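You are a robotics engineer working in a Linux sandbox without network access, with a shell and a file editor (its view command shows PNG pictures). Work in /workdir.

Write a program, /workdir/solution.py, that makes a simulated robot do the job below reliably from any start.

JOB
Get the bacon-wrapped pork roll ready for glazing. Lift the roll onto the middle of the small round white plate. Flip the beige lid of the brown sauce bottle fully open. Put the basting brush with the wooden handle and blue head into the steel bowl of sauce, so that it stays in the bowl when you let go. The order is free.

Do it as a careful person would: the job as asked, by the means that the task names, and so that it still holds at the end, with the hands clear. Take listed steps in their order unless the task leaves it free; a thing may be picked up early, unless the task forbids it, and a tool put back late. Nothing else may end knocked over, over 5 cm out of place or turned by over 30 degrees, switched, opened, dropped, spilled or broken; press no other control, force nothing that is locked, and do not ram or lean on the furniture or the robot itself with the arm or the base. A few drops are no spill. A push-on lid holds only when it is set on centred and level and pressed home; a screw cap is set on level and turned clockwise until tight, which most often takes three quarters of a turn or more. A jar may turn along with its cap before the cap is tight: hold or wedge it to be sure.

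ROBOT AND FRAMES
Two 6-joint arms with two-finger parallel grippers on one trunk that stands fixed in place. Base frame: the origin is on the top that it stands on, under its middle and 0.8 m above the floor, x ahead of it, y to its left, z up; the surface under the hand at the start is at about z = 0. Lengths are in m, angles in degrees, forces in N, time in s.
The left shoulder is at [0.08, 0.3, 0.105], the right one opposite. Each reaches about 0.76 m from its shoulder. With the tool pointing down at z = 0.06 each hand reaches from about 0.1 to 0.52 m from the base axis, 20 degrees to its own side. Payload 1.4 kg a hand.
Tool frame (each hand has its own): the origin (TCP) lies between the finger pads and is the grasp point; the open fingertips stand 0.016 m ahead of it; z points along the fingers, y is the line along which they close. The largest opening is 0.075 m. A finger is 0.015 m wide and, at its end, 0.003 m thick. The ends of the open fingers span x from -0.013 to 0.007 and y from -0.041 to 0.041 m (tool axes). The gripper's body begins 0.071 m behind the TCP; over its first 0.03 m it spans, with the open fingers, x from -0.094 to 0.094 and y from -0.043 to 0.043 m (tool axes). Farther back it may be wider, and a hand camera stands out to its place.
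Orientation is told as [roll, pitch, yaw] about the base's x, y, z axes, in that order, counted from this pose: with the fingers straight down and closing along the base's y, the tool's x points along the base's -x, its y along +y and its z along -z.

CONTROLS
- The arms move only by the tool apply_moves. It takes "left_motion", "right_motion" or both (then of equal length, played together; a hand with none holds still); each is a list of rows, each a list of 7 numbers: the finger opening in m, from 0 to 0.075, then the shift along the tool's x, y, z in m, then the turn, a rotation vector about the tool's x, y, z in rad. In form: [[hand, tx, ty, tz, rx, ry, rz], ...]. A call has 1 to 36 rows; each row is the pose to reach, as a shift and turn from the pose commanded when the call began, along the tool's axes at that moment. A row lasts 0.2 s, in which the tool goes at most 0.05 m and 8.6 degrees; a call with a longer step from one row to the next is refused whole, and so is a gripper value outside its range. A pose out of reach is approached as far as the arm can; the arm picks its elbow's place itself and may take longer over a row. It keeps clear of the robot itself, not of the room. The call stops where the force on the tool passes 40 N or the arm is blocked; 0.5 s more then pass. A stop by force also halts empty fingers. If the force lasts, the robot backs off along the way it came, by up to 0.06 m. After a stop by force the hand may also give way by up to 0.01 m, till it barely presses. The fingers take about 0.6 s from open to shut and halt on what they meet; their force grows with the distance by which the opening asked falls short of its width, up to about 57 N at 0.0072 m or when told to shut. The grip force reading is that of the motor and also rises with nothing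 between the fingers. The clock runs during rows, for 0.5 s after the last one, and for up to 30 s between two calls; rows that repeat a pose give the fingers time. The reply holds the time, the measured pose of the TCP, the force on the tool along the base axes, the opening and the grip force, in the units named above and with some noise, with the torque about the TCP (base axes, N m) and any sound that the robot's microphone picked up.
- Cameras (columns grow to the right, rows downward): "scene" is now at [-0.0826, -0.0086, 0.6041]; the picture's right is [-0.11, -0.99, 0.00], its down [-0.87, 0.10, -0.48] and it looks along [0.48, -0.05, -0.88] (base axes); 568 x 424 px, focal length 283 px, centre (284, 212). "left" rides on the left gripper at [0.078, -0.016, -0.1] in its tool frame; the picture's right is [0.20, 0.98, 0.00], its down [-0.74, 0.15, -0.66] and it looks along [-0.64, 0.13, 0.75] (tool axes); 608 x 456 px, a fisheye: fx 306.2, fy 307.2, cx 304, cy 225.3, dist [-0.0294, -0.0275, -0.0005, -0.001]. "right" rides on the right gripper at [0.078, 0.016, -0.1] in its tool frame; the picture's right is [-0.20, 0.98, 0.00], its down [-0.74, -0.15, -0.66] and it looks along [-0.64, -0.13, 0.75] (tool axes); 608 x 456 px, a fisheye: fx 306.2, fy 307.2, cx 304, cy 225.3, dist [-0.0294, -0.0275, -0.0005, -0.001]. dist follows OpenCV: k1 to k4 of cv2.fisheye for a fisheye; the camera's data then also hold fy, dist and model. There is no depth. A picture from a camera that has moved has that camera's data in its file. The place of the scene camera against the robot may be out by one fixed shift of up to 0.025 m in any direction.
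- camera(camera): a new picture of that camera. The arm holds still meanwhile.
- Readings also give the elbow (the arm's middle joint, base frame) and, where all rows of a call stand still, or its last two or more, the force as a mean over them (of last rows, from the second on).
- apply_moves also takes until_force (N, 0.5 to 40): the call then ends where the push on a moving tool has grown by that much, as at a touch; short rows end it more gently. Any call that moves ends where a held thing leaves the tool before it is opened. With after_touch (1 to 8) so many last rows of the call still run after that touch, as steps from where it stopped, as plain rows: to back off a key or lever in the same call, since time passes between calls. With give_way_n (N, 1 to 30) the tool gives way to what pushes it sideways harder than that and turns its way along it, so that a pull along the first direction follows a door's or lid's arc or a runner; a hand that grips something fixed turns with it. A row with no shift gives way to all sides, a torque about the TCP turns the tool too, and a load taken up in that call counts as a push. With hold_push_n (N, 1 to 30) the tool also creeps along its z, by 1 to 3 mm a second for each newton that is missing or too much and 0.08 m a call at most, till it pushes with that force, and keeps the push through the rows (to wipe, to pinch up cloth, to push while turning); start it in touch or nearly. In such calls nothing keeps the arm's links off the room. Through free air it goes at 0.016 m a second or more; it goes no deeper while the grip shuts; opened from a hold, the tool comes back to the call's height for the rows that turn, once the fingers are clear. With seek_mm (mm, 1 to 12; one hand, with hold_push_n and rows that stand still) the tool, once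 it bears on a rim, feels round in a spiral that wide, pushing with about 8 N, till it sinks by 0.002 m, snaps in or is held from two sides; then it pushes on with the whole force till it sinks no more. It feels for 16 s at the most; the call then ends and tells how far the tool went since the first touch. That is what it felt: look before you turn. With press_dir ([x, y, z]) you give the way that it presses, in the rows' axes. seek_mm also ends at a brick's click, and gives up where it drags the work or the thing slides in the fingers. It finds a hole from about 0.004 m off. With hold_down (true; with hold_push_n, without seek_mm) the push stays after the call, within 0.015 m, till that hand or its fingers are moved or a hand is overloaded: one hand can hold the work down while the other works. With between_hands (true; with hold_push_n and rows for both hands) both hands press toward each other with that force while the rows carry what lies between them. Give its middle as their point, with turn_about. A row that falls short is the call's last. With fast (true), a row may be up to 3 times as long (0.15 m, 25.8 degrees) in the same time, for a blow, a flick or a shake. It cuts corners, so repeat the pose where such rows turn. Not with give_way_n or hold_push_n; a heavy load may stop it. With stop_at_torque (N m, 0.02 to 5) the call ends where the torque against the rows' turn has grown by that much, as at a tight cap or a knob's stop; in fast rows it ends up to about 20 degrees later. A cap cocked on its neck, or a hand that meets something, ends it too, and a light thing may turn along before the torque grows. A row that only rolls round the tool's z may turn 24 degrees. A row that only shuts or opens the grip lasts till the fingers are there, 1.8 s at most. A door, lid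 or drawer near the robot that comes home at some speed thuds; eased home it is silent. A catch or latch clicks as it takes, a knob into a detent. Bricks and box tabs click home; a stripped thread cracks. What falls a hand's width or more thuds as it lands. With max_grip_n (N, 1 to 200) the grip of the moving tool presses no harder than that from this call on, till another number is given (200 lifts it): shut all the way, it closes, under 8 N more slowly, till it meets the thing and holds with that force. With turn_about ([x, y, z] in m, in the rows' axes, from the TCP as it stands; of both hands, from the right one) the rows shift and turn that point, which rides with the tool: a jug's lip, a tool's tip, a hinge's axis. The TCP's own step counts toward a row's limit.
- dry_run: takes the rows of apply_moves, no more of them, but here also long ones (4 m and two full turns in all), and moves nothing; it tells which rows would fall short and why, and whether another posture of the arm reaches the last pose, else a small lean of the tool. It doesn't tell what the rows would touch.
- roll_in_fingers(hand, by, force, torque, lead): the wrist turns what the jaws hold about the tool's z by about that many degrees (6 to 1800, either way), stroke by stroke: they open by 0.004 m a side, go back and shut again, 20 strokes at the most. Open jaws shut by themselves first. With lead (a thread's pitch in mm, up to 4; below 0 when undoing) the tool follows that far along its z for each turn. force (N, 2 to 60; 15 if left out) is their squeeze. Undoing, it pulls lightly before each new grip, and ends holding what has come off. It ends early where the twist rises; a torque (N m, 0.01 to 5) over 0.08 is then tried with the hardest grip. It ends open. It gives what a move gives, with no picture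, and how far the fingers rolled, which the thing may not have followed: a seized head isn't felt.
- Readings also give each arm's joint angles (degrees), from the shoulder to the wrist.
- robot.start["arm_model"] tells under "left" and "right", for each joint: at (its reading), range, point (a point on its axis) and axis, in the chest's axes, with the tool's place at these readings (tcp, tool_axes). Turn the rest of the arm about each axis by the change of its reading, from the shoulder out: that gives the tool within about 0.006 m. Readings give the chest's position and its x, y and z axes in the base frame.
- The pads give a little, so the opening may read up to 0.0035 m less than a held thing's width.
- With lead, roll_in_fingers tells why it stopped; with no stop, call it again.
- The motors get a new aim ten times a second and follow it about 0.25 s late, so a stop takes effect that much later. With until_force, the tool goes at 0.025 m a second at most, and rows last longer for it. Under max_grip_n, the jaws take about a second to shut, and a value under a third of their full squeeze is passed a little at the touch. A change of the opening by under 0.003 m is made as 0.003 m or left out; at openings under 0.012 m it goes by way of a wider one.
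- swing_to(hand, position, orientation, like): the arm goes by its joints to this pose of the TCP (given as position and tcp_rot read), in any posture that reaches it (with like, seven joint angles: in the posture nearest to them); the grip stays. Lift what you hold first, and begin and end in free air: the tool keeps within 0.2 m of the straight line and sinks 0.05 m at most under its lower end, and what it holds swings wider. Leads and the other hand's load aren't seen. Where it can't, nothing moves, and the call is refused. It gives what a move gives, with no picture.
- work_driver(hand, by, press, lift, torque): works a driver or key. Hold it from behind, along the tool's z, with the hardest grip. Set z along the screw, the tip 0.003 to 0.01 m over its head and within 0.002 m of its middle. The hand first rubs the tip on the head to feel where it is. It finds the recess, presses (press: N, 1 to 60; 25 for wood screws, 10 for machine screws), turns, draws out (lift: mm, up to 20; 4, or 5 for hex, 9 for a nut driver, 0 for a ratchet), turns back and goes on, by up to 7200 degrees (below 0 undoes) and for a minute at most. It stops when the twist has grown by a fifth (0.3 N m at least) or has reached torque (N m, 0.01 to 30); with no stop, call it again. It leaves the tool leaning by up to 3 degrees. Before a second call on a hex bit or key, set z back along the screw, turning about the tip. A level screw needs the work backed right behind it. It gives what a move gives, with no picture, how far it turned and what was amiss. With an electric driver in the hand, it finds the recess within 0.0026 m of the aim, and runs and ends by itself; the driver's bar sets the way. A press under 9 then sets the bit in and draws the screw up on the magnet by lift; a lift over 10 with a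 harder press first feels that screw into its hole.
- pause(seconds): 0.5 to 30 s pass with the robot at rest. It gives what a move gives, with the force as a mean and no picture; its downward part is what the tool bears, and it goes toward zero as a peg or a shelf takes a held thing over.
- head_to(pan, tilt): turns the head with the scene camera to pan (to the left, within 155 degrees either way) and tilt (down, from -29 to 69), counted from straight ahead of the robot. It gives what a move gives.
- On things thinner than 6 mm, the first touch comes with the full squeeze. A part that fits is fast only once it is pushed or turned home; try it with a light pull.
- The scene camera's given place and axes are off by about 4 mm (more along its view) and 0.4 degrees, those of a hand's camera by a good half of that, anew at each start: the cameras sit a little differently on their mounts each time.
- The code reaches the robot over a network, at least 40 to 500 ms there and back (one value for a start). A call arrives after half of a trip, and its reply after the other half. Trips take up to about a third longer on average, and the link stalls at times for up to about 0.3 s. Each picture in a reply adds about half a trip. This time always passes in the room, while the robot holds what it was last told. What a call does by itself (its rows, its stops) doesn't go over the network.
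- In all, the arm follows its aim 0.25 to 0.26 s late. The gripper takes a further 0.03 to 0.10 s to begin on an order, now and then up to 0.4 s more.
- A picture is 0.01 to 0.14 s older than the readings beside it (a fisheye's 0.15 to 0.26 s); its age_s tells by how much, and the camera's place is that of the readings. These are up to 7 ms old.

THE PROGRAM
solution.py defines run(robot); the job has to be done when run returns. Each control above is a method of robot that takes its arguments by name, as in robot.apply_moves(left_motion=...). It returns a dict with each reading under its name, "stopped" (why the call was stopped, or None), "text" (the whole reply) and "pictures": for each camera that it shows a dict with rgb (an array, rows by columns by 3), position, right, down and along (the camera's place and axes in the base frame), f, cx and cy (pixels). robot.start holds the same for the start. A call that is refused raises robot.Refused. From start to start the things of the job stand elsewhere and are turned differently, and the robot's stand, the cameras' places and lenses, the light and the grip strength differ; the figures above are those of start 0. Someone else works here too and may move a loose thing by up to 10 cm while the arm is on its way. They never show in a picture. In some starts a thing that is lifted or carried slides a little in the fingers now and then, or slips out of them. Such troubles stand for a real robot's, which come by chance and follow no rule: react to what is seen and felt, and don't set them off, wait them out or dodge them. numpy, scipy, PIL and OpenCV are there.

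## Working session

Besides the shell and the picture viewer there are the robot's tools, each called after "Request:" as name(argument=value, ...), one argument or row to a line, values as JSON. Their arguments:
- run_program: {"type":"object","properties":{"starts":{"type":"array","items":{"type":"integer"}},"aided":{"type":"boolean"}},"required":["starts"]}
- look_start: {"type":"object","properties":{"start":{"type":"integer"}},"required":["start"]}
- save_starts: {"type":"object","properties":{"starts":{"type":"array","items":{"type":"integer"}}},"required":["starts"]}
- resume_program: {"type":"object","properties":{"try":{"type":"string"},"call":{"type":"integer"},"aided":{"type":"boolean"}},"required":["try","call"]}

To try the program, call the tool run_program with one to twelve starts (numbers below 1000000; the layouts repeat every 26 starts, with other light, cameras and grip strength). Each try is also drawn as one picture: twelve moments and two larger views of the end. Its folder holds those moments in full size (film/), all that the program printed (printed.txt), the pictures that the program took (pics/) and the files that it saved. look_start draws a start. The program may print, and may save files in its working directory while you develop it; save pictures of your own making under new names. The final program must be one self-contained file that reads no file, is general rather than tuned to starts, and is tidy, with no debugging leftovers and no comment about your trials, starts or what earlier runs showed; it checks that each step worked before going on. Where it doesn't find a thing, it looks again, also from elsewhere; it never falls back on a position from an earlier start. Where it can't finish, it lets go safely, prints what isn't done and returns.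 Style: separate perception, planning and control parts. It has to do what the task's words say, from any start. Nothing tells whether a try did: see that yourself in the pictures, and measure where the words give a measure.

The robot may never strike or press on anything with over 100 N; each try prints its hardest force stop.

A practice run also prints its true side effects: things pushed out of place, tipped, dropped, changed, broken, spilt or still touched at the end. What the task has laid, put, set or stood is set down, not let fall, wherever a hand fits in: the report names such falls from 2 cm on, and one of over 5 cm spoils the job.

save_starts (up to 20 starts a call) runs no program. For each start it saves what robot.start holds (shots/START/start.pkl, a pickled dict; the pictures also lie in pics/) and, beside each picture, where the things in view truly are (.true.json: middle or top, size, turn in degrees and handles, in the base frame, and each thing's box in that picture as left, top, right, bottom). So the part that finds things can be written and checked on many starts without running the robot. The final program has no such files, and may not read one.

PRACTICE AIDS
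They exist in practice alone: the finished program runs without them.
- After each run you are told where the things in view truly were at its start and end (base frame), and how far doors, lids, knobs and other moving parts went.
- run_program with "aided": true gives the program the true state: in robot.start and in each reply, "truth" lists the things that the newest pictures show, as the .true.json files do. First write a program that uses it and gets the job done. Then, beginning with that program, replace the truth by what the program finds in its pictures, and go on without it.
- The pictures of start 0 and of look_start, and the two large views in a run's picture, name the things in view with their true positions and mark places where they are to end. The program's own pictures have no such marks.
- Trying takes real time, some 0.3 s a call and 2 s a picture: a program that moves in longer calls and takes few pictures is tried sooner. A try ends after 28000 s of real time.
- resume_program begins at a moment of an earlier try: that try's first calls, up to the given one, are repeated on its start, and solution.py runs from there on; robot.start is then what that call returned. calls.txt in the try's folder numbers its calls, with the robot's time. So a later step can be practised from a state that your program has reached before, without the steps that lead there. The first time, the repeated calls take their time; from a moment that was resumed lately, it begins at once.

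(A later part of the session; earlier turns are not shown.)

Request:
run_program(
  starts=[200,201,202,203,204,205,206,207,208,209,210,211],
)

```text
start 200: the program ran to its end; ended at 224 s after 132 calls; force stops 0; side effects: none; picture: runs/037_start200/film.png
truly, at the start (base frame, m): bacon-wrapped pork roll middle [0.438, 0.284, 0.043]; side plate top [0.38, -0.02, 0.006], turned -90.0 degrees; sauce flip lid middle [0.239, 0.1, 0.191], turned to -0.0 degrees (shut 0.0, open 150.0); pastry brush middle [0.251, -0.171, 0.022], turned -92.0 degrees; steel sauce bowl middle [0.44, -0.185, 0.026], turned -90.0 degrees; clear zip bag middle [0.466, 0.287, 0.02], its own corners [[0.355, 0.435, 0.02], [0.329, 0.163, 0.02], [0.578, 0.139, 0.02], [0.604, 0.411, 0.02]], 100% lying open; pounded pork cutlet middle [0.376, -0.386, 0.007]; ham slice middle [0.487, -0.337, 0.003], its own corners [[0.437, -0.287, 0.003], [0.437, -0.387, 0.003], [0.537, -0.387, 0.003], [0.537, -0.287, 0.003]], 100% lying open; white prep tray middle [0.485, -0.39, 0.008], turned -90.0 degrees; tongs middle [0.268, -0.386, 0.015], turned -90.0 degrees; slab of sliced bacon middle [0.354, 0.474, 0.026]; shaker flap middle [0.539, 0.442, 0.167], turned to 62.0 degrees (shut 0.0, open 130.0); black sifter cap middle [0.542, 0.448, 0.145], turned -90.0 degrees; barbecue rub shaker middle [0.542, 0.448, 0.086], turned -90.0 degrees; Swiss cheese slice middle [0.487, -0.445, 0.003], its own corners [[0.442, -0.4, 0.003], [0.442, -0.49, 0.003], [0.532, -0.49, 0.003], [0.532, -0.4, 0.003]], 100% lying open; bamboo cutting board middle [0.59, 0.287, 0.01], turned -92.0 degrees
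truly, at the end (base frame, m): bacon-wrapped pork roll middle [0.381, -0.023, 0.029]; side plate top [0.38, -0.02, 0.006], turned -90.0 degrees; sauce flip lid middle [0.283, 0.1, 0.195], turned to 150.0 degrees (shut 0.0, open 150.0); pastry brush middle [0.44, -0.133, 0.056], turned -92.0 degrees; steel sauce bowl middle [0.44, -0.185, 0.026], turned -90.0 degrees; tongs middle [0.268, -0.386, 0.015], turned -90.0 degrees; barbecue sauce bottle middle [0.241, 0.1, 0.093], turned -89.0 degrees; slab of sliced bacon middle [0.354, 0.474, 0.026]; pounded pork cutlet middle [0.376, -0.386, 0.007]; shaker flap middle [0.539, 0.442, 0.167], turned to 62.0 degrees (shut 0.0, open 130.0); bacon wrapper middle [0.346, 0.498, 0.018], its own corners [[0.187, 0.54, 0.023], [0.229, 0.368, 0.0], [0.525, 0.465, 0.02], [0.382, 0.596, 0.07]], 99% lying open; clear zip bag middle [0.466, 0.287, 0.02], its own corners [[0.355, 0.436, 0.02], [0.328, 0.163, 0.02], [0.576, 0.138, 0.02], [0.604, 0.41, 0.02]], 100% lying open; black sifter cap middle [0.542, 0.448, 0.145], turned -90.0 degrees; barbecue rub shaker middle [0.542, 0.448, 0.086], turned -90.0 degrees; ham slice middle [0.487, -0.337, 0.003], its own corners [[0.437, -0.287, 0.003], [0.437, -0.387, 0.003], [0.537, -0.387, 0.003], [0.537, -0.287, 0.003]], 100% lying open; white prep tray middle [0.485, -0.39, 0.008], turned -90.0 degrees
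truly, parts that move: sauce flip lid turns from 0 (shut) to 150 (open) degrees: -0 at the start, -0 to 150 on the way, 150 at the end; shaker flap turns from 0 (shut) to 130 (open) degrees: 62 at the start, 62 to 62 on the way, 62 at the end
All three steps are done.

start 201: the program ran to its end; ended at 230 s after 125 calls; force stops 0; side effects: none; picture: runs/037_start201/film.png
truly, at the start (base frame, m): bacon-wrapped pork roll middle [0.438, 0.184, 0.043]; side plate top [0.38, -0.12, 0.006], turned -90.0 degrees; sauce flip lid middle [0.239, 0.0, 0.191], turned to -0.0 degrees (shut 0.0, open 150.0); pastry brush middle [0.251, -0.271, 0.022], turned -92.0 degrees; steel sauce bowl middle [0.44, -0.285, 0.026], turned -90.0 degrees; slab of sliced bacon middle [0.354, 0.374, 0.026]; bacon wrapper middle [0.346, 0.398, 0.018], its own corners [[0.187, 0.44, 0.023], [0.229, 0.268, 0.0], [0.525, 0.365, 0.02], [0.382, 0.496, 0.07]], 99% lying open; barbecue rub shaker middle [0.542, 0.348, 0.086], turned -90.0 degrees; clear zip bag middle [0.466, 0.187, 0.02], its own corners [[0.355, 0.335, 0.02], [0.329, 0.063, 0.02], [0.578, 0.039, 0.02], [0.604, 0.311, 0.02]], 100% lying open; ham slice middle [0.487, -0.437, 0.003], its own corners [[0.437, -0.387, 0.003], [0.437, -0.487, 0.003], [0.537, -0.487, 0.003], [0.537, -0.387, 0.003]], 100% lying open; side plate middle [0.38, -0.12, 0.01], turned -90.0 degrees; pounded pork cutlet middle [0.376, -0.486, 0.007]; bamboo cutting board middle [0.59, 0.187, 0.01], turned -92.0 degrees; white prep tray middle [0.485, -0.49, 0.008], turned -90.0 degrees; tongs middle [0.268, -0.486, 0.015], turned -90.0 degrees; bacon rasher middle [0.57, -0.49, 0.003], its own corners [[0.551, -0.383, 0.003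], [0.552, -0.593, 0.003], [0.581, -0.597, 0.003], [0.584, -0.387, 0.003]], 100% lying open
truly, at the end (base frame, m): bacon-wrapped pork roll middle [0.379, -0.123, 0.029]; side plate top [0.38, -0.12, 0.006], turned -90.0 degrees; sauce flip lid middle [0.281, 0.0, 0.195], turned to 150.0 degrees (shut 0.0, open 150.0); pastry brush middle [0.442, -0.23, 0.057], turned -91.0 degrees; steel sauce bowl middle [0.44, -0.285, 0.026], turned -90.0 degrees; slab of sliced bacon middle [0.354, 0.374, 0.026]; bacon wrapper middle [0.346, 0.398, 0.018], its own corners [[0.187, 0.44, 0.023], [0.229, 0.268, 0.0], [0.525, 0.365, 0.02], [0.382, 0.496, 0.07]], 99% lying open; shaker flap middle [0.539, 0.342, 0.167], turned to 62.0 degrees (shut 0.0, open 130.0); black sifter cap middle [0.542, 0.348, 0.145], turned -90.0 degrees; tongs middle [0.268, -0.486, 0.015], turned -90.0 degrees; barbecue rub shaker middle [0.542, 0.348, 0.086], turned -90.0 degrees; pounded pork cutlet middle [0.376, -0.486, 0.007]; clear zip bag middle [0.466, 0.187, 0.02], its own corners [[0.355, 0.335, 0.02], [0.329, 0.062, 0.02], [0.577, 0.038, 0.02], [0.604, 0.311, 0.02]], 100% lying open; side plate middle [0.38, -0.12, 0.01], turned -90.0 degrees; barbecue sauce bottle middle [0.24, -0.001, 0.093], turned -89.0 degrees; ham slice middle [0.487, -0.437, 0.003], its own corners [[0.437, -0.387, 0.003], [0.437, -0.487, 0.003], [0.537, -0.487, 0.003], [0.537, -0.387, 0.003]], 100% lying open
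truly, parts that move: sauce flip lid turns from 0 (shut) to 150 (open) degrees: -0 at the start, -0 to 150 on the way, 150 at the end; shaker flap turns from 0 (shut) to 130 (open) degrees: 62 at the start, 62 to 62 on the way, 62 at the end
All three steps are done.

start 202: the program ran to its end; ended at 240 s after 125 calls; force stops 0; side effects: none; picture: runs/037_start202/film.png
truly, at the start (base frame, m): bacon-wrapped pork roll middle [0.438, 0.234, 0.043]; side plate top [0.38, -0.07, 0.006], turned -90.0 degrees; sauce flip lid middle [0.239, 0.05, 0.191], turned to -0.0 degrees (shut 0.0, open 150.0); pastry brush middle [0.251, -0.221, 0.022], turned -92.0 degrees; steel sauce bowl middle [0.44, -0.235, 0.026], turned -90.0 degrees; clear zip bag middle [0.466, 0.237, 0.02], its own corners [[0.355, 0.385, 0.02], [0.329, 0.113, 0.02], [0.578, 0.089, 0.02], [0.604, 0.361, 0.02]], 100% lying open; slab of sliced bacon middle [0.354, 0.424, 0.026]; black sifter cap middle [0.542, 0.398, 0.145], turned -90.0 degrees; ham slice middle [0.487, -0.387, 0.003], its own corners [[0.437, -0.337, 0.003], [0.437, -0.437, 0.003], [0.537, -0.437, 0.003], [0.537, -0.337, 0.003]], 100% lying open; barbecue rub shaker middle [0.542, 0.398, 0.086], turned -90.0 degrees; pounded pork cutlet middle [0.376, -0.436, 0.007]; bacon wrapper middle [0.346, 0.448, 0.018], its own corners [[0.187, 0.49, 0.023], [0.229, 0.318, 0.0], [0.525, 0.415, 0.02], [0.382, 0.546, 0.07]], 99% lying open; white prep tray middle [0.485, -0.44, 0.008], turned -90.0 degrees; tongs middle [0.268, -0.436, 0.015], turned -90.0 degrees; bamboo cutting board middle [0.59, 0.237, 0.01], turned -92.0 degrees; Swiss cheese slice middle [0.487, -0.495, 0.003], its own corners [[0.442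, -0.45, 0.003], [0.442, -0.54, 0.003], [0.532, -0.54, 0.003], [0.532, -0.45, 0.003]], 100% lying open
truly, at the end (base frame, m): bacon-wrapped pork roll middle [0.377, -0.072, 0.029]; side plate top [0.38, -0.07, 0.006], turned -90.0 degrees; sauce flip lid middle [0.281, 0.049, 0.195], turned to 150.0 degrees (shut 0.0, open 150.0); pastry brush middle [0.441, -0.179, 0.058], turned -92.0 degrees; steel sauce bowl middle [0.44, -0.235, 0.026], turned -90.0 degrees; tongs middle [0.268, -0.436, 0.015], turned -90.0 degrees; slab of sliced bacon middle [0.354, 0.424, 0.026]; bacon wrapper middle [0.346, 0.448, 0.018], its own corners [[0.187, 0.49, 0.023], [0.229, 0.318, 0.0], [0.525, 0.415, 0.02], [0.382, 0.546, 0.07]], 99% lying open; shaker flap middle [0.539, 0.392, 0.167], turned to 62.0 degrees (shut 0.0, open 130.0); pounded pork cutlet middle [0.376, -0.436, 0.007]; black sifter cap middle [0.542, 0.398, 0.145], turned -90.0 degrees; barbecue sauce bottle middle [0.24, 0.05, 0.093], turned -91.0 degrees; clear zip bag middle [0.465, 0.237, 0.02], its own corners [[0.355, 0.386, 0.02], [0.327, 0.113, 0.02], [0.576, 0.088, 0.02], [0.603, 0.36, 0.02]], 100% lying open; barbecue rub shaker middle [0.542, 0.398, 0.086], turned -90.0 degrees; ham slice middle [0.487, -0.387, 0.003], its own corners [[0.437, -0.337, 0.003], [0.437, -0.437, 0.003], [0.537, -0.437, 0.003], [0.537, -0.337, 0.003]], 100% lying open; white prep tray middle [0.485, -0.44, 0.008], turned -90.0 degrees
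truly, parts that move: sauce flip lid turns from 0 (shut) to 150 (open) degrees: -0 at the start, -0 to 150 on the way, 150 at the end; shaker flap turns from 0 (shut) to 130 (open) degrees: 62 at the start, 62 to 62 on the way, 62 at the end
All three steps are done.

start 203: the program ran to its end; ended at 238 s after 130 calls; force stops 0; side effects: none; picture: runs/037_start203/film.png
truly, at the start (base frame, m): bacon-wrapped pork roll middle [0.438, 0.284, 0.043]; side plate top [0.38, -0.02, 0.006], turned -90.0 degrees; sauce flip lid middle [0.239, 0.1, 0.191], turned to -0.0 degrees (shut 0.0, open 150.0); pastry brush middle [0.251, -0.171, 0.022], turned -92.0 degrees; steel sauce bowl middle [0.44, -0.185, 0.026], turned -90.0 degrees; clear zip bag middle [0.466, 0.287, 0.02], its own corners [[0.355, 0.435, 0.02], [0.329, 0.163, 0.02], [0.578, 0.139, 0.02], [0.604, 0.411, 0.02]], 100% lying open; pounded pork cutlet middle [0.376, -0.386, 0.007]; ham slice middle [0.487, -0.337, 0.003], its own corners [[0.437, -0.287, 0.003], [0.437, -0.387, 0.003], [0.537, -0.387, 0.003], [0.537, -0.287, 0.003]], 100% lying open; white prep tray middle [0.485, -0.39, 0.008], turned -90.0 degrees; tongs middle [0.268, -0.386, 0.015], turned -90.0 degrees; slab of sliced bacon middle [0.354, 0.474, 0.026]; shaker flap middle [0.539, 0.442, 0.167], turned to 62.0 degrees (shut 0.0, open 130.0); black sifter cap middle [0.542, 0.448, 0.145], turned -90.0 degrees; barbecue rub shaker middle [0.542, 0.448, 0.086], turned -90.0 degrees; Swiss cheese slice middle [0.487, -0.445, 0.003], its own corners [[0.442, -0.4, 0.003], [0.442, -0.49, 0.003], [0.532, -0.49, 0.003], [0.532, -0.4, 0.003]], 100% lying open; bamboo cutting board middle [0.59, 0.287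, 0.01], turned -92.0 degrees
truly, at the end (base frame, m): bacon-wrapped pork roll middle [0.38, -0.023, 0.029]; side plate top [0.38, -0.02, 0.006], turned -90.0 degrees; sauce flip lid middle [0.282, 0.102, 0.195], turned to 150.0 degrees (shut 0.0, open 150.0); pastry brush middle [0.431, -0.131, 0.057], turned -80.0 degrees; steel sauce bowl middle [0.44, -0.185, 0.026], turned -90.0 degrees; tongs middle [0.268, -0.386, 0.015], turned -90.0 degrees; barbecue sauce bottle middle [0.24, 0.101, 0.093], turned -89.0 degrees; pounded pork cutlet middle [0.376, -0.386, 0.007]; slab of sliced bacon middle [0.354, 0.474, 0.026]; shaker flap middle [0.539, 0.442, 0.167], turned to 62.0 degrees (shut 0.0, open 130.0); bacon wrapper middle [0.346, 0.498, 0.018], its own corners [[0.187, 0.54, 0.023], [0.229, 0.368, 0.0], [0.525, 0.465, 0.02], [0.382, 0.596, 0.07]], 99% lying open; clear zip bag middle [0.466, 0.287, 0.02], its own corners [[0.355, 0.436, 0.02], [0.328, 0.163, 0.02], [0.576, 0.138, 0.02], [0.604, 0.41, 0.02]], 100% lying open; black sifter cap middle [0.542, 0.448, 0.145], turned -90.0 degrees; ham slice middle [0.487, -0.337, 0.003], its own corners [[0.437, -0.287, 0.003], [0.437, -0.387, 0.003], [0.537, -0.387, 0.003], [0.537, -0.287, 0.003]], 100% lying open; white prep tray middle [0.485, -0.39, 0.008], turned -90.0 degrees; barbecue rub shaker middle [0.542, 0.448, 0.086], turned -90.0 degrees
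truly, parts that move: sauce flip lid turns from 0 (shut) to 150 (open) degrees: -0 at the start, -0 to 150 on the way, 150 at the end; shaker flap turns from 0 (shut) to 130 (open) degrees: 62 at the start, 62 to 62 on the way, 62 at the end
All three steps are done.

start 204: the program ran to its end; ended at 358 s after 162 calls; force stops 0; side effects: none; picture: runs/037_start204/film.png
truly, at the start (base frame, m): bacon-wrapped pork roll middle [0.438, 0.184, 0.043]; side plate top [0.38, -0.12, 0.006], turned -90.0 degrees; sauce flip lid middle [0.239, 0.0, 0.191], turned to -0.0 degrees (shut 0.0, open 150.0); pastry brush middle [0.251, -0.271, 0.022], turned -92.0 degrees; steel sauce bowl middle [0.44, -0.285, 0.026], turned -90.0 degrees; slab of sliced bacon middle [0.354, 0.374, 0.026]; black sifter cap middle [0.542, 0.348, 0.145], turned -90.0 degrees; bacon wrapper middle [0.346, 0.398, 0.018], its own corners [[0.187, 0.44, 0.023], [0.229, 0.268, 0.0], [0.525, 0.365, 0.02], [0.382, 0.496, 0.07]], 99% lying open; barbecue rub shaker middle [0.542, 0.348, 0.086], turned -90.0 degrees; clear zip bag middle [0.466, 0.187, 0.02], its own corners [[0.355, 0.335, 0.02], [0.329, 0.063, 0.02], [0.578, 0.039, 0.02], [0.604, 0.311, 0.02]], 100% lying open; ham slice middle [0.487, -0.437, 0.003], its own corners [[0.437, -0.387, 0.003], [0.437, -0.487, 0.003], [0.537, -0.487, 0.003], [0.537, -0.387, 0.003]], 100% lying open; side plate middle [0.38, -0.12, 0.01], turned -90.0 degrees; pounded pork cutlet middle [0.376, -0.486, 0.007]; white prep tray middle [0.485, -0.49, 0.008], turned -90.0 degrees; tongs middle [0.268, -0.486, 0.015], turned -90.0 degrees; bamboo cutting board middle [0.59, 0.187, 0.01], turned -92.0 degrees
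truly, at the end (base frame, m): bacon-wrapped pork roll middle [0.379, -0.12, 0.029]; side plate top [0.38, -0.12, 0.006], turned -90.0 degrees; sauce flip lid middle [0.281, 0.001, 0.195], turned to 150.0 degrees (shut 0.0, open 150.0); pastry brush middle [0.467, -0.334, 0.058], turned 120.0 degrees; steel sauce bowl middle [0.44, -0.285, 0.026], turned -90.0 degrees; slab of sliced bacon middle [0.354, 0.374, 0.026]; bacon wrapper middle [0.346, 0.398, 0.018], its own corners [[0.187, 0.44, 0.023], [0.229, 0.268, 0.0], [0.525, 0.365, 0.02], [0.382, 0.496, 0.07]], 99% lying open; tongs middle [0.267, -0.486, 0.015], turned -90.0 degrees; shaker flap middle [0.539, 0.342, 0.167], turned to 62.0 degrees (shut 0.0, open 130.0); black sifter cap middle [0.542, 0.348, 0.145], turned -90.0 degrees; pounded pork cutlet middle [0.376, -0.486, 0.007]; barbecue rub shaker middle [0.542, 0.348, 0.086], turned -90.0 degrees; clear zip bag middle [0.465, 0.186, 0.02], its own corners [[0.354, 0.335, 0.02], [0.327, 0.062, 0.02], [0.576, 0.038, 0.02], [0.602, 0.311, 0.02]], 100% lying open; side plate middle [0.38, -0.12, 0.01], turned -90.0 degrees; barbecue sauce bottle middle [0.239, 0.0, 0.093], turned -89.0 degrees; ham slice middle [0.487, -0.437, 0.003], its own corners [[0.437, -0.387, 0.003], [0.437, -0.487, 0.003], [0.537, -0.487, 0.003], [0.537, -0.387, 0.003]], 100% lying open
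truly, parts that move: sauce flip lid turns from 0 (shut) to 150 (open) degrees: -0 at the start, -0 to 150 on the way, 150 at the end; shaker flap turns from 0 (shut) to 130 (open) degrees: 62 at the start, 62 to 62 on the way, 62 at the end
All three steps are done.

start 205: the program ran to its end; ended at 281 s after 129 calls; force stops 0; side effects: none; picture: runs/037_start205/film.png
truly, at the start (base frame, m): bacon-wrapped pork roll middle [0.438, 0.234, 0.043]; side plate top [0.38, -0.07, 0.006], turned -90.0 degrees; sauce flip lid middle [0.239, 0.05, 0.191], turned to -0.0 degrees (shut 0.0, open 150.0); pastry brush middle [0.251, -0.221, 0.022], turned -92.0 degrees; steel sauce bowl middle [0.44, -0.235, 0.026], turned -90.0 degrees; clear zip bag middle [0.466, 0.237, 0.02], its own corners [[0.355, 0.385, 0.02], [0.329, 0.113, 0.02], [0.578, 0.089, 0.02], [0.604, 0.361, 0.02]], 100% lying open; slab of sliced bacon middle [0.354, 0.424, 0.026]; black sifter cap middle [0.542, 0.398, 0.145], turned -90.0 degrees; ham slice middle [0.487, -0.387, 0.003], its own corners [[0.437, -0.337, 0.003], [0.437, -0.437, 0.003], [0.537, -0.437, 0.003], [0.537, -0.337, 0.003]], 100% lying open; barbecue rub shaker middle [0.542, 0.398, 0.086], turned -90.0 degrees; pounded pork cutlet middle [0.376, -0.436, 0.007]; bacon wrapper middle [0.346, 0.448, 0.018], its own corners [[0.187, 0.49, 0.023], [0.229, 0.318, 0.0], [0.525, 0.415, 0.02], [0.382, 0.546, 0.07]], 99% lying open; white prep tray middle [0.485, -0.44, 0.008], turned -90.0 degrees; tongs middle [0.268, -0.436, 0.015], turned -90.0 degrees; bamboo cutting board middle [0.59, 0.237, 0.01], turned -92.0 degrees; Swiss cheese slice middle [0.487, -0.495, 0.003], its own corners [[0.442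, -0.45, 0.003], [0.442, -0.54, 0.003], [0.532, -0.54, 0.003], [0.532, -0.45, 0.003]], 100% lying open
truly, at the end (base frame, m): bacon-wrapped pork roll middle [0.382, -0.069, 0.029]; side plate top [0.38, -0.07, 0.006], turned -90.0 degrees; sauce flip lid middle [0.281, 0.049, 0.195], turned to 150.0 degrees (shut 0.0, open 150.0); pastry brush middle [0.44, -0.18, 0.057], turned -90.0 degrees; steel sauce bowl middle [0.44, -0.235, 0.026], turned -90.0 degrees; tongs middle [0.268, -0.436, 0.015], turned -90.0 degrees; slab of sliced bacon middle [0.354, 0.424, 0.026]; bacon wrapper middle [0.346, 0.448, 0.018], its own corners [[0.187, 0.49, 0.023], [0.229, 0.318, 0.0], [0.525, 0.415, 0.02], [0.382, 0.546, 0.07]], 99% lying open; shaker flap middle [0.539, 0.392, 0.167], turned to 62.0 degrees (shut 0.0, open 130.0); pounded pork cutlet middle [0.376, -0.436, 0.007]; black sifter cap middle [0.542, 0.398, 0.145], turned -90.0 degrees; barbecue sauce bottle middle [0.239, 0.049, 0.093], turned -91.0 degrees; clear zip bag middle [0.466, 0.237, 0.02], its own corners [[0.356, 0.386, 0.02], [0.327, 0.113, 0.02], [0.576, 0.087, 0.02], [0.604, 0.36, 0.02]], 100% lying open; barbecue rub shaker middle [0.542, 0.398, 0.086], turned -90.0 degrees; ham slice middle [0.487, -0.387, 0.003], its own corners [[0.437, -0.337, 0.003], [0.437, -0.437, 0.003], [0.537, -0.437, 0.003], [0.537, -0.337, 0.003]], 100% lying open; white prep tray middle [0.485, -0.44, 0.008], turned -90.0 degrees
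truly, parts that move: sauce flip lid turns from 0 (shut) to 150 (open) degrees: -0 at the start, -0 to 150 on the way, 150 at the end; shaker flap turns from 0 (shut) to 130 (open) degrees: 62 at the start, 62 to 62 on the way, 62 at the end
All three steps are done.

start 206: the program ran to its end; ended at 230 s after 131 calls; force stops 0; side effects: none; picture: runs/037_start206/film.png
truly, at the start (base frame, m): bacon-wrapped pork roll middle [0.438, 0.284, 0.043]; side plate top [0.38, -0.02, 0.006], turned -90.0 degrees; sauce flip lid middle [0.239, 0.1, 0.191], turned to -0.0 degrees (shut 0.0, open 150.0); pastry brush middle [0.251, -0.171, 0.022], turned -92.0 degrees; steel sauce bowl middle [0.44, -0.185, 0.026], turned -90.0 degrees; clear zip bag middle [0.466, 0.287, 0.02], its own corners [[0.355, 0.435, 0.02], [0.329, 0.163, 0.02], [0.578, 0.139, 0.02], [0.604, 0.411, 0.02]], 100% lying open; pounded pork cutlet middle [0.376, -0.386, 0.007]; ham slice middle [0.487, -0.337, 0.003], its own corners [[0.437, -0.287, 0.003], [0.437, -0.387, 0.003], [0.537, -0.387, 0.003], [0.537, -0.287, 0.003]], 100% lying open; white prep tray middle [0.485, -0.39, 0.008], turned -90.0 degrees; tongs middle [0.268, -0.386, 0.015], turned -90.0 degrees; slab of sliced bacon middle [0.354, 0.474, 0.026]; shaker flap middle [0.539, 0.442, 0.167], turned to 62.0 degrees (shut 0.0, open 130.0); black sifter cap middle [0.542, 0.448, 0.145], turned -90.0 degrees; barbecue rub shaker middle [0.542, 0.448, 0.086], turned -90.0 degrees; Swiss cheese slice middle [0.487, -0.445, 0.003], its own corners [[0.442, -0.4, 0.003], [0.442, -0.49, 0.003], [0.532, -0.49, 0.003], [0.532, -0.4, 0.003]], 100% lying open; bamboo cutting board middle [0.59, 0.287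, 0.01], turned -92.0 degrees
truly, at the end (base frame, m): bacon-wrapped pork roll middle [0.379, -0.021, 0.029]; side plate top [0.38, -0.02, 0.006], turned -90.0 degrees; sauce flip lid middle [0.282, 0.1, 0.195], turned to 150.0 degrees (shut 0.0, open 150.0); pastry brush middle [0.441, -0.13, 0.057], turned -92.0 degrees; steel sauce bowl middle [0.44, -0.185, 0.026], turned -90.0 degrees; tongs middle [0.268, -0.386, 0.015], turned -90.0 degrees; barbecue sauce bottle middle [0.241, 0.1, 0.093], turned -90.0 degrees; pounded pork cutlet middle [0.376, -0.386, 0.007]; slab of sliced bacon middle [0.354, 0.474, 0.026]; clear zip bag middle [0.465, 0.287, 0.02], its own corners [[0.354, 0.435, 0.02], [0.328, 0.163, 0.02], [0.576, 0.138, 0.02], [0.603, 0.411, 0.02]], 100% lying open; shaker flap middle [0.539, 0.442, 0.167], turned to 62.0 degrees (shut 0.0, open 130.0); bacon wrapper middle [0.346, 0.498, 0.018], its own corners [[0.187, 0.54, 0.023], [0.229, 0.368, 0.0], [0.525, 0.465, 0.02], [0.382, 0.596, 0.07]], 99% lying open; black sifter cap middle [0.542, 0.448, 0.145], turned -90.0 degrees; ham slice middle [0.487, -0.337, 0.003], its own corners [[0.437, -0.287, 0.003], [0.437, -0.387, 0.003], [0.537, -0.387, 0.003], [0.537, -0.287, 0.003]], 100% lying open; barbecue rub shaker middle [0.542, 0.448, 0.086], turned -90.0 degrees; white prep tray middle [0.485, -0.39, 0.008], turned -90.0 degrees
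truly, parts that move: sauce flip lid turns from 0 (shut) to 150 (open) degrees: -0 at the start, -0 to 150 on the way, 150 at the end; shaker flap turns from 0 (shut) to 130 (open) degrees: 62 at the start, 62 to 62 on the way, 62 at the end
All three steps are done.

start 207: the program ran to its end; ended at 264 s after 122 calls; force stops 0; side effects: none; picture: runs/037_start207/film.png
truly, at the start (base frame, m): bacon-wrapped pork roll middle [0.438, 0.184, 0.043]; side plate top [0.38, -0.12, 0.006], turned -90.0 degrees; sauce flip lid middle [0.239, 0.0, 0.191], turned to -0.0 degrees (shut 0.0, open 150.0); pastry brush middle [0.251, -0.271, 0.022], turned -92.0 degrees; steel sauce bowl middle [0.44, -0.285, 0.026], turned -90.0 degrees; slab of sliced bacon middle [0.354, 0.374, 0.026]; black sifter cap middle [0.542, 0.348, 0.145], turned -90.0 degrees; barbecue rub shaker middle [0.542, 0.348, 0.086], turned -90.0 degrees; bacon wrapper middle [0.346, 0.398, 0.018], its own corners [[0.187, 0.44, 0.023], [0.229, 0.268, 0.0], [0.525, 0.365, 0.02], [0.382, 0.496, 0.07]], 99% lying open; clear zip bag middle [0.466, 0.187, 0.02], its own corners [[0.355, 0.335, 0.02], [0.329, 0.063, 0.02], [0.578, 0.039, 0.02], [0.604, 0.311, 0.02]], 100% lying open; ham slice middle [0.487, -0.437, 0.003], its own corners [[0.437, -0.387, 0.003], [0.437, -0.487, 0.003], [0.537, -0.487, 0.003], [0.537, -0.387, 0.003]], 100% lying open; side plate middle [0.38, -0.12, 0.01], turned -90.0 degrees; pounded pork cutlet middle [0.376, -0.486, 0.007]; white prep tray middle [0.485, -0.49, 0.008], turned -90.0 degrees; tongs middle [0.268, -0.486, 0.015], turned -90.0 degrees; bamboo cutting board middle [0.59, 0.187, 0.01], turned -92.0 degrees
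truly, at the end (base frame, m): bacon-wrapped pork roll middle [0.375, -0.119, 0.029]; side plate top [0.38, -0.12, 0.006], turned -90.0 degrees; sauce flip lid middle [0.281, 0.001, 0.195], turned to 150.0 degrees (shut 0.0, open 150.0); pastry brush middle [0.439, -0.23, 0.058], turned -88.0 degrees; steel sauce bowl middle [0.44, -0.286, 0.026], turned -90.0 degrees; slab of sliced bacon middle [0.354, 0.374, 0.026]; bacon wrapper middle [0.346, 0.398, 0.018], its own corners [[0.187, 0.44, 0.023], [0.229, 0.268, 0.0], [0.525, 0.365, 0.02], [0.382, 0.496, 0.07]], 99% lying open; shaker flap middle [0.539, 0.342, 0.167], turned to 62.0 degrees (shut 0.0, open 130.0); tongs middle [0.268, -0.486, 0.015], turned -90.0 degrees; black sifter cap middle [0.542, 0.348, 0.145], turned -90.0 degrees; pounded pork cutlet middle [0.376, -0.486, 0.007]; barbecue rub shaker middle [0.542, 0.348, 0.086], turned -90.0 degrees; clear zip bag middle [0.466, 0.187, 0.02], its own corners [[0.355, 0.336, 0.02], [0.328, 0.063, 0.02], [0.576, 0.038, 0.02], [0.604, 0.311, 0.02]], 100% lying open; side plate middle [0.38, -0.12, 0.01], turned -90.0 degrees; ham slice middle [0.487, -0.437, 0.003], its own corners [[0.437, -0.387, 0.003], [0.437, -0.487, 0.003], [0.537, -0.487, 0.003], [0.537, -0.387, 0.003]], 100% lying open; barbecue sauce bottle middle [0.24, 0.001, 0.093], turned -90.0 degrees
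truly, parts that move: sauce flip lid turns from 0 (shut) to 150 (open) degrees: -0 at the start, -0 to 150 on the way, 150 at the end; shaker flap turns from 0 (shut) to 130 (open) degrees: 62 at the start, 62 to 62 on the way, 62 at the end
All three steps are done.

start 208: the program ran to its end; ended at 276 s after 143 calls; force stops 0; side effects: none; picture: runs/037_start208/film.png
truly, at the start (base frame, m): bacon-wrapped pork roll middle [0.438, 0.284, 0.043]; side plate top [0.38, -0.02, 0.006], turned -90.0 degrees; sauce flip lid middle [0.239, 0.1, 0.191], turned to -0.0 degrees (shut 0.0, open 150.0); pastry brush middle [0.251, -0.171, 0.022], turned -92.0 degrees; steel sauce bowl middle [0.44, -0.185, 0.026], turned -90.0 degrees; clear zip bag middle [0.466, 0.287, 0.02], its own corners [[0.355, 0.435, 0.02], [0.329, 0.163, 0.02], [0.578, 0.139, 0.02], [0.604, 0.411, 0.02]], 100% lying open; pounded pork cutlet middle [0.376, -0.386, 0.007]; ham slice middle [0.487, -0.337, 0.003], its own corners [[0.437, -0.287, 0.003], [0.437, -0.387, 0.003], [0.537, -0.387, 0.003], [0.537, -0.287, 0.003]], 100% lying open; white prep tray middle [0.485, -0.39, 0.008], turned -90.0 degrees; tongs middle [0.268, -0.386, 0.015], turned -90.0 degrees; slab of sliced bacon middle [0.354, 0.474, 0.026]; shaker flap middle [0.539, 0.442, 0.167], turned to 62.0 degrees (shut 0.0, open 130.0); black sifter cap middle [0.542, 0.448, 0.145], turned -90.0 degrees; barbecue rub shaker middle [0.542, 0.448, 0.086], turned -90.0 degrees; Swiss cheese slice middle [0.487, -0.445, 0.003], its own corners [[0.442, -0.4, 0.003], [0.442, -0.49, 0.003], [0.532, -0.49, 0.003], [0.532, -0.4, 0.003]], 100% lying open; bamboo cutting board middle [0.59, 0.287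, 0.01], turned -92.0 degrees
truly, at the end (base frame, m): bacon-wrapped pork roll middle [0.38, -0.024, 0.029]; side plate top [0.38, -0.02, 0.006], turned -90.0 degrees; sauce flip lid middle [0.28, 0.1, 0.195], turned to 150.0 degrees (shut 0.0, open 150.0); pastry brush middle [0.448, -0.136, 0.058], turned -99.0 degrees; steel sauce bowl middle [0.439, -0.189, 0.026], turned -88.0 degrees; tongs middle [0.266, -0.386, 0.015], turned -89.0 degrees; barbecue sauce bottle middle [0.239, 0.1, 0.093], turned -89.0 degrees; pounded pork cutlet middle [0.376, -0.386, 0.007]; slab of sliced bacon middle [0.354, 0.474, 0.026]; bacon wrapper middle [0.346, 0.498, 0.018], its own corners [[0.187, 0.54, 0.023], [0.229, 0.368, 0.0], [0.525, 0.465, 0.02], [0.382, 0.596, 0.07]], 99% lying open; clear zip bag middle [0.466, 0.287, 0.02], its own corners [[0.354, 0.435, 0.02], [0.329, 0.162, 0.02], [0.577, 0.139, 0.02], [0.603, 0.411, 0.02]], 100% lying open; black sifter cap middle [0.542, 0.448, 0.145], turned -90.0 degrees; ham slice middle [0.487, -0.337, 0.003], its own corners [[0.437, -0.287, 0.003], [0.437, -0.387, 0.003], [0.537, -0.387, 0.003], [0.537, -0.287, 0.003]], 100% lying open; white prep tray middle [0.485, -0.39, 0.008], turned -90.0 degrees; barbecue rub shaker middle [0.542, 0.448, 0.086], turned -90.0 degrees; Swiss cheese slice middle [0.487, -0.445, 0.003], its own corners [[0.442, -0.4, 0.003], [0.442, -0.49, 0.003], [0.532, -0.49, 0.003], [0.532, -0.4, 0.003]], 100% lying open
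truly, parts that move: sauce flip lid turns from 0 (shut) to 150 (open) degrees: -0 at the start, -0 to 150 on the way, 150 at the end; shaker flap turns from 0 (shut) to 130 (open) degrees: 62 at the start, 62 to 62 on the way, 62 at the end
Brush into the bowl: the fingers did not close on the brush.
All three steps are done.

start 209: the program ran to its end; ended at 241 s after 125 calls; force stops 0; side effects: none; picture: runs/037_start209/film.png
truly, at the start (base frame, m): bacon-wrapped pork roll middle [0.438, 0.184, 0.043]; side plate top [0.38, -0.12, 0.006], turned -90.0 degrees; sauce flip lid middle [0.239, 0.0, 0.191], turned to -0.0 degrees (shut 0.0, open 150.0); pastry brush middle [0.251, -0.271, 0.022], turned -92.0 degrees; steel sauce bowl middle [0.44, -0.285, 0.026], turned -90.0 degrees; slab of sliced bacon middle [0.354, 0.374, 0.026]; black sifter cap middle [0.542, 0.348, 0.145], turned -90.0 degrees; barbecue rub shaker middle [0.542, 0.348, 0.086], turned -90.0 degrees; bacon wrapper middle [0.346, 0.398, 0.018], its own corners [[0.187, 0.44, 0.023], [0.229, 0.268, 0.0], [0.525, 0.365, 0.02], [0.382, 0.496, 0.07]], 99% lying open; clear zip bag middle [0.466, 0.187, 0.02], its own corners [[0.355, 0.335, 0.02], [0.329, 0.063, 0.02], [0.578, 0.039, 0.02], [0.604, 0.311, 0.02]], 100% lying open; ham slice middle [0.487, -0.437, 0.003], its own corners [[0.437, -0.387, 0.003], [0.437, -0.487, 0.003], [0.537, -0.487, 0.003], [0.537, -0.387, 0.003]], 100% lying open; side plate middle [0.38, -0.12, 0.01], turned -90.0 degrees; pounded pork cutlet middle [0.376, -0.486, 0.007]; white prep tray middle [0.485, -0.49, 0.008], turned -90.0 degrees; bamboo cutting board middle [0.59, 0.187, 0.01], turned -92.0 degrees; tongs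 middle [0.268, -0.486, 0.015], turned -90.0 degrees
truly, at the end (base frame, m): bacon-wrapped pork roll middle [0.379, -0.122, 0.029]; side plate top [0.38, -0.12, 0.006], turned -90.0 degrees; sauce flip lid middle [0.28, 0.001, 0.195], turned to 150.0 degrees (shut 0.0, open 150.0); pastry brush middle [0.44, -0.231, 0.057], turned -88.0 degrees; steel sauce bowl middle [0.44, -0.285, 0.026], turned -90.0 degrees; slab of sliced bacon middle [0.354, 0.374, 0.026]; bacon wrapper middle [0.346, 0.398, 0.018], its own corners [[0.187, 0.44, 0.023], [0.229, 0.268, 0.0], [0.525, 0.365, 0.02], [0.382, 0.496, 0.07]], 99% lying open; shaker flap middle [0.539, 0.342, 0.167], turned to 62.0 degrees (shut 0.0, open 130.0); black sifter cap middle [0.542, 0.348, 0.145], turned -90.0 degrees; tongs middle [0.268, -0.486, 0.015], turned -90.0 degrees; pounded pork cutlet middle [0.376, -0.486, 0.007]; barbecue rub shaker middle [0.542, 0.348, 0.086], turned -90.0 degrees; side plate middle [0.38, -0.12, 0.01], turned -90.0 degrees; clear zip bag middle [0.466, 0.187, 0.02], its own corners [[0.355, 0.335, 0.02], [0.329, 0.063, 0.02], [0.577, 0.038, 0.02], [0.604, 0.311, 0.02]], 100% lying open; ham slice middle [0.487, -0.437, 0.003], its own corners [[0.437, -0.387, 0.003], [0.437, -0.487, 0.003], [0.537, -0.487, 0.003], [0.537, -0.387, 0.003]], 100% lying open; barbecue sauce bottle middle [0.239, 0.001, 0.093], turned -90.0 degrees
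truly, parts that move: sauce flip lid turns from 0 (shut) to 150 (open) degrees: -0 at the start, -0 to 150 on the way, 150 at the end; shaker flap turns from 0 (shut) to 130 (open) degrees: 62 at the start, 62 to 62 on the way, 62 at the end
All three steps are done.

start 210: the program ran to its end; ended at 243 s after 124 calls; force stops 0; side effects: none; picture: runs/037_start210/film.png
truly, at the start (base frame, m): bacon-wrapped pork roll middle [0.438, 0.234, 0.043]; side plate top [0.38, -0.07, 0.006], turned -90.0 degrees; sauce flip lid middle [0.239, 0.05, 0.191], turned to -0.0 degrees (shut 0.0, open 150.0); pastry brush middle [0.251, -0.221, 0.022], turned -92.0 degrees; steel sauce bowl middle [0.44, -0.235, 0.026], turned -90.0 degrees; clear zip bag middle [0.466, 0.237, 0.02], its own corners [[0.355, 0.385, 0.02], [0.329, 0.113, 0.02], [0.578, 0.089, 0.02], [0.604, 0.361, 0.02]], 100% lying open; slab of sliced bacon middle [0.354, 0.424, 0.026]; black sifter cap middle [0.542, 0.398, 0.145], turned -90.0 degrees; ham slice middle [0.487, -0.387, 0.003], its own corners [[0.437, -0.337, 0.003], [0.437, -0.437, 0.003], [0.537, -0.437, 0.003], [0.537, -0.337, 0.003]], 100% lying open; barbecue rub shaker middle [0.542, 0.398, 0.086], turned -90.0 degrees; pounded pork cutlet middle [0.376, -0.436, 0.007]; bacon wrapper middle [0.346, 0.448, 0.018], its own corners [[0.187, 0.49, 0.023], [0.229, 0.318, 0.0], [0.525, 0.415, 0.02], [0.382, 0.546, 0.07]], 99% lying open; white prep tray middle [0.485, -0.44, 0.008], turned -90.0 degrees; tongs middle [0.268, -0.436, 0.015], turned -90.0 degrees; bamboo cutting board middle [0.59, 0.237, 0.01], turned -92.0 degrees; Swiss cheese slice middle [0.487, -0.495, 0.003], its own corners [[0.442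, -0.45, 0.003], [0.442, -0.54, 0.003], [0.532, -0.54, 0.003], [0.532, -0.45, 0.003]], 100% lying open
truly, at the end (base frame, m): bacon-wrapped pork roll middle [0.379, -0.072, 0.029]; side plate top [0.38, -0.07, 0.006], turned -90.0 degrees; sauce flip lid middle [0.281, 0.05, 0.195], turned to 150.0 degrees (shut 0.0, open 150.0); pastry brush middle [0.439, -0.181, 0.057], turned -89.0 degrees; steel sauce bowl middle [0.44, -0.235, 0.026], turned -90.0 degrees; slab of sliced bacon middle [0.354, 0.424, 0.026]; tongs middle [0.268, -0.436, 0.015], turned -90.0 degrees; bacon wrapper middle [0.346, 0.448, 0.018], its own corners [[0.187, 0.49, 0.023], [0.229, 0.318, 0.0], [0.525, 0.415, 0.02], [0.382, 0.546, 0.07]], 99% lying open; shaker flap middle [0.539, 0.392, 0.167], turned to 62.0 degrees (shut 0.0, open 130.0); pounded pork cutlet middle [0.376, -0.436, 0.007]; black sifter cap middle [0.542, 0.398, 0.145], turned -90.0 degrees; barbecue sauce bottle middle [0.24, 0.05, 0.093], turned -90.0 degrees; clear zip bag middle [0.465, 0.237, 0.02], its own corners [[0.355, 0.386, 0.02], [0.327, 0.113, 0.02], [0.576, 0.088, 0.02], [0.604, 0.36, 0.02]], 100% lying open; barbecue rub shaker middle [0.542, 0.398, 0.086], turned -90.0 degrees; ham slice middle [0.487, -0.387, 0.003], its own corners [[0.437, -0.337, 0.003], [0.437, -0.437, 0.003], [0.537, -0.437, 0.003], [0.537, -0.337, 0.003]], 100% lying open; white prep tray middle [0.485, -0.44, 0.008], turned -90.0 degrees
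truly, parts that move: sauce flip lid turns from 0 (shut) to 150 (open) degrees: -0 at the start, -0 to 150 on the way, 150 at the end; shaker flap turns from 0 (shut) to 130 (open) degrees: 62 at the start, 62 to 62 on the way, 62 at the end
All three steps are done.

start 211: the program ran to its end; ended at 280 s after 149 calls; force stops 0; side effects: none; picture: runs/037_start211/film.png
truly, at the start (base frame, m): bacon-wrapped pork roll middle [0.438, 0.284, 0.043]; side plate top [0.38, -0.02, 0.006], turned -90.0 degrees; sauce flip lid middle [0.239, 0.1, 0.191], turned to -0.0 degrees (shut 0.0, open 150.0); pastry brush middle [0.251, -0.171, 0.022], turned -92.0 degrees; steel sauce bowl middle [0.44, -0.185, 0.026], turned -90.0 degrees; clear zip bag middle [0.466, 0.287, 0.02], its own corners [[0.355, 0.435, 0.02], [0.329, 0.163, 0.02], [0.578, 0.139, 0.02], [0.604, 0.411, 0.02]], 100% lying open; pounded pork cutlet middle [0.376, -0.386, 0.007]; ham slice middle [0.487, -0.337, 0.003], its own corners [[0.437, -0.287, 0.003], [0.437, -0.387, 0.003], [0.537, -0.387, 0.003], [0.537, -0.287, 0.003]], 100% lying open; white prep tray middle [0.485, -0.39, 0.008], turned -90.0 degrees; tongs middle [0.268, -0.386, 0.015], turned -90.0 degrees; shaker flap middle [0.539, 0.442, 0.167], turned to 62.0 degrees (shut 0.0, open 130.0); slab of sliced bacon middle [0.354, 0.474, 0.026]; black sifter cap middle [0.542, 0.448, 0.145], turned -90.0 degrees; barbecue rub shaker middle [0.542, 0.448, 0.086], turned -90.0 degrees; Swiss cheese slice middle [0.487, -0.445, 0.003], its own corners [[0.442, -0.4, 0.003], [0.442, -0.49, 0.003], [0.532, -0.49, 0.003], [0.532, -0.4, 0.003]], 100% lying open; bamboo cutting board middle [0.59, 0.287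, 0.01], turned -92.0 degrees
truly, at the end (base frame, m): bacon-wrapped pork roll middle [0.38, -0.023, 0.029]; side plate top [0.38, -0.02, 0.006], turned -90.0 degrees; sauce flip lid middle [0.282, 0.1, 0.195], turned to 150.0 degrees (shut 0.0, open 150.0); pastry brush middle [0.441, -0.13, 0.057], turned -91.0 degrees; steel sauce bowl middle [0.44, -0.185, 0.026], turned -90.0 degrees; tongs middle [0.268, -0.386, 0.015], turned -90.0 degrees; barbecue sauce bottle middle [0.24, 0.1, 0.093], turned -90.0 degrees; pounded pork cutlet middle [0.376, -0.386, 0.007]; slab of sliced bacon middle [0.354, 0.474, 0.026]; clear zip bag middle [0.466, 0.287, 0.02], its own corners [[0.354, 0.435, 0.02], [0.328, 0.162, 0.02], [0.577, 0.138, 0.02], [0.603, 0.411, 0.02]], 100% lying open; bacon wrapper middle [0.346, 0.498, 0.018], its own corners [[0.187, 0.54, 0.023], [0.229, 0.368, 0.0], [0.525, 0.465, 0.02], [0.382, 0.596, 0.07]], 99% lying open; shaker flap middle [0.539, 0.442, 0.167], turned to 62.0 degrees (shut 0.0, open 130.0); black sifter cap middle [0.542, 0.448, 0.145], turned -90.0 degrees; ham slice middle [0.487, -0.337, 0.003], its own corners [[0.437, -0.287, 0.003], [0.437, -0.387, 0.003], [0.537, -0.387, 0.003], [0.537, -0.287, 0.003]], 100% lying open; white prep tray middle [0.485, -0.39, 0.008], turned -90.0 degrees; barbecue rub shaker middle [0.542, 0.448, 0.086], turned -90.0 degrees
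truly, parts that move: sauce flip lid turns from 0 (shut) to 150 (open) degrees: -0 at the start, -0 to 150 on the way, 150 at the end; shaker flap turns from 0 (shut) to 130 (open) degrees: 62 at the start, 62 to 62 on the way, 62 at the end
Brush into the bowl: the right arm was stopped: stopped in row 7 (right hand): the held thing left the tool; the commanded pose is now the measured one.
All three steps are done.
```

```bash
cd /workdir && ls runs | tail -20 && wc -l solution.py && md5sum solution.py && for s in 204 208 211; do echo "== $s"; cat runs/037_start$s/printed.txt; done
```

```text
036_start102
036_start103
036_start104
036_start58
036_start88
036_start97
036_start98
036_start99
037_start200
037_start201
037_start202
037_start203
037_start204
037_start205
037_start206
037_start207
037_start208
037_start209
037_start210
037_start211
2216 solution.py
18bd0f1db1b78e9bbbb63e6a750c3f5a  solution.py
== 204
All three steps are done.
== 208
Brush into the bowl: the fingers did not close on the brush.
All three steps are done.
== 211
Brush into the bowl: the right arm was stopped: stopped in row 7 (right hand): the held thing left the tool; the commanded pose is now the measured one.
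All three steps are done.
```

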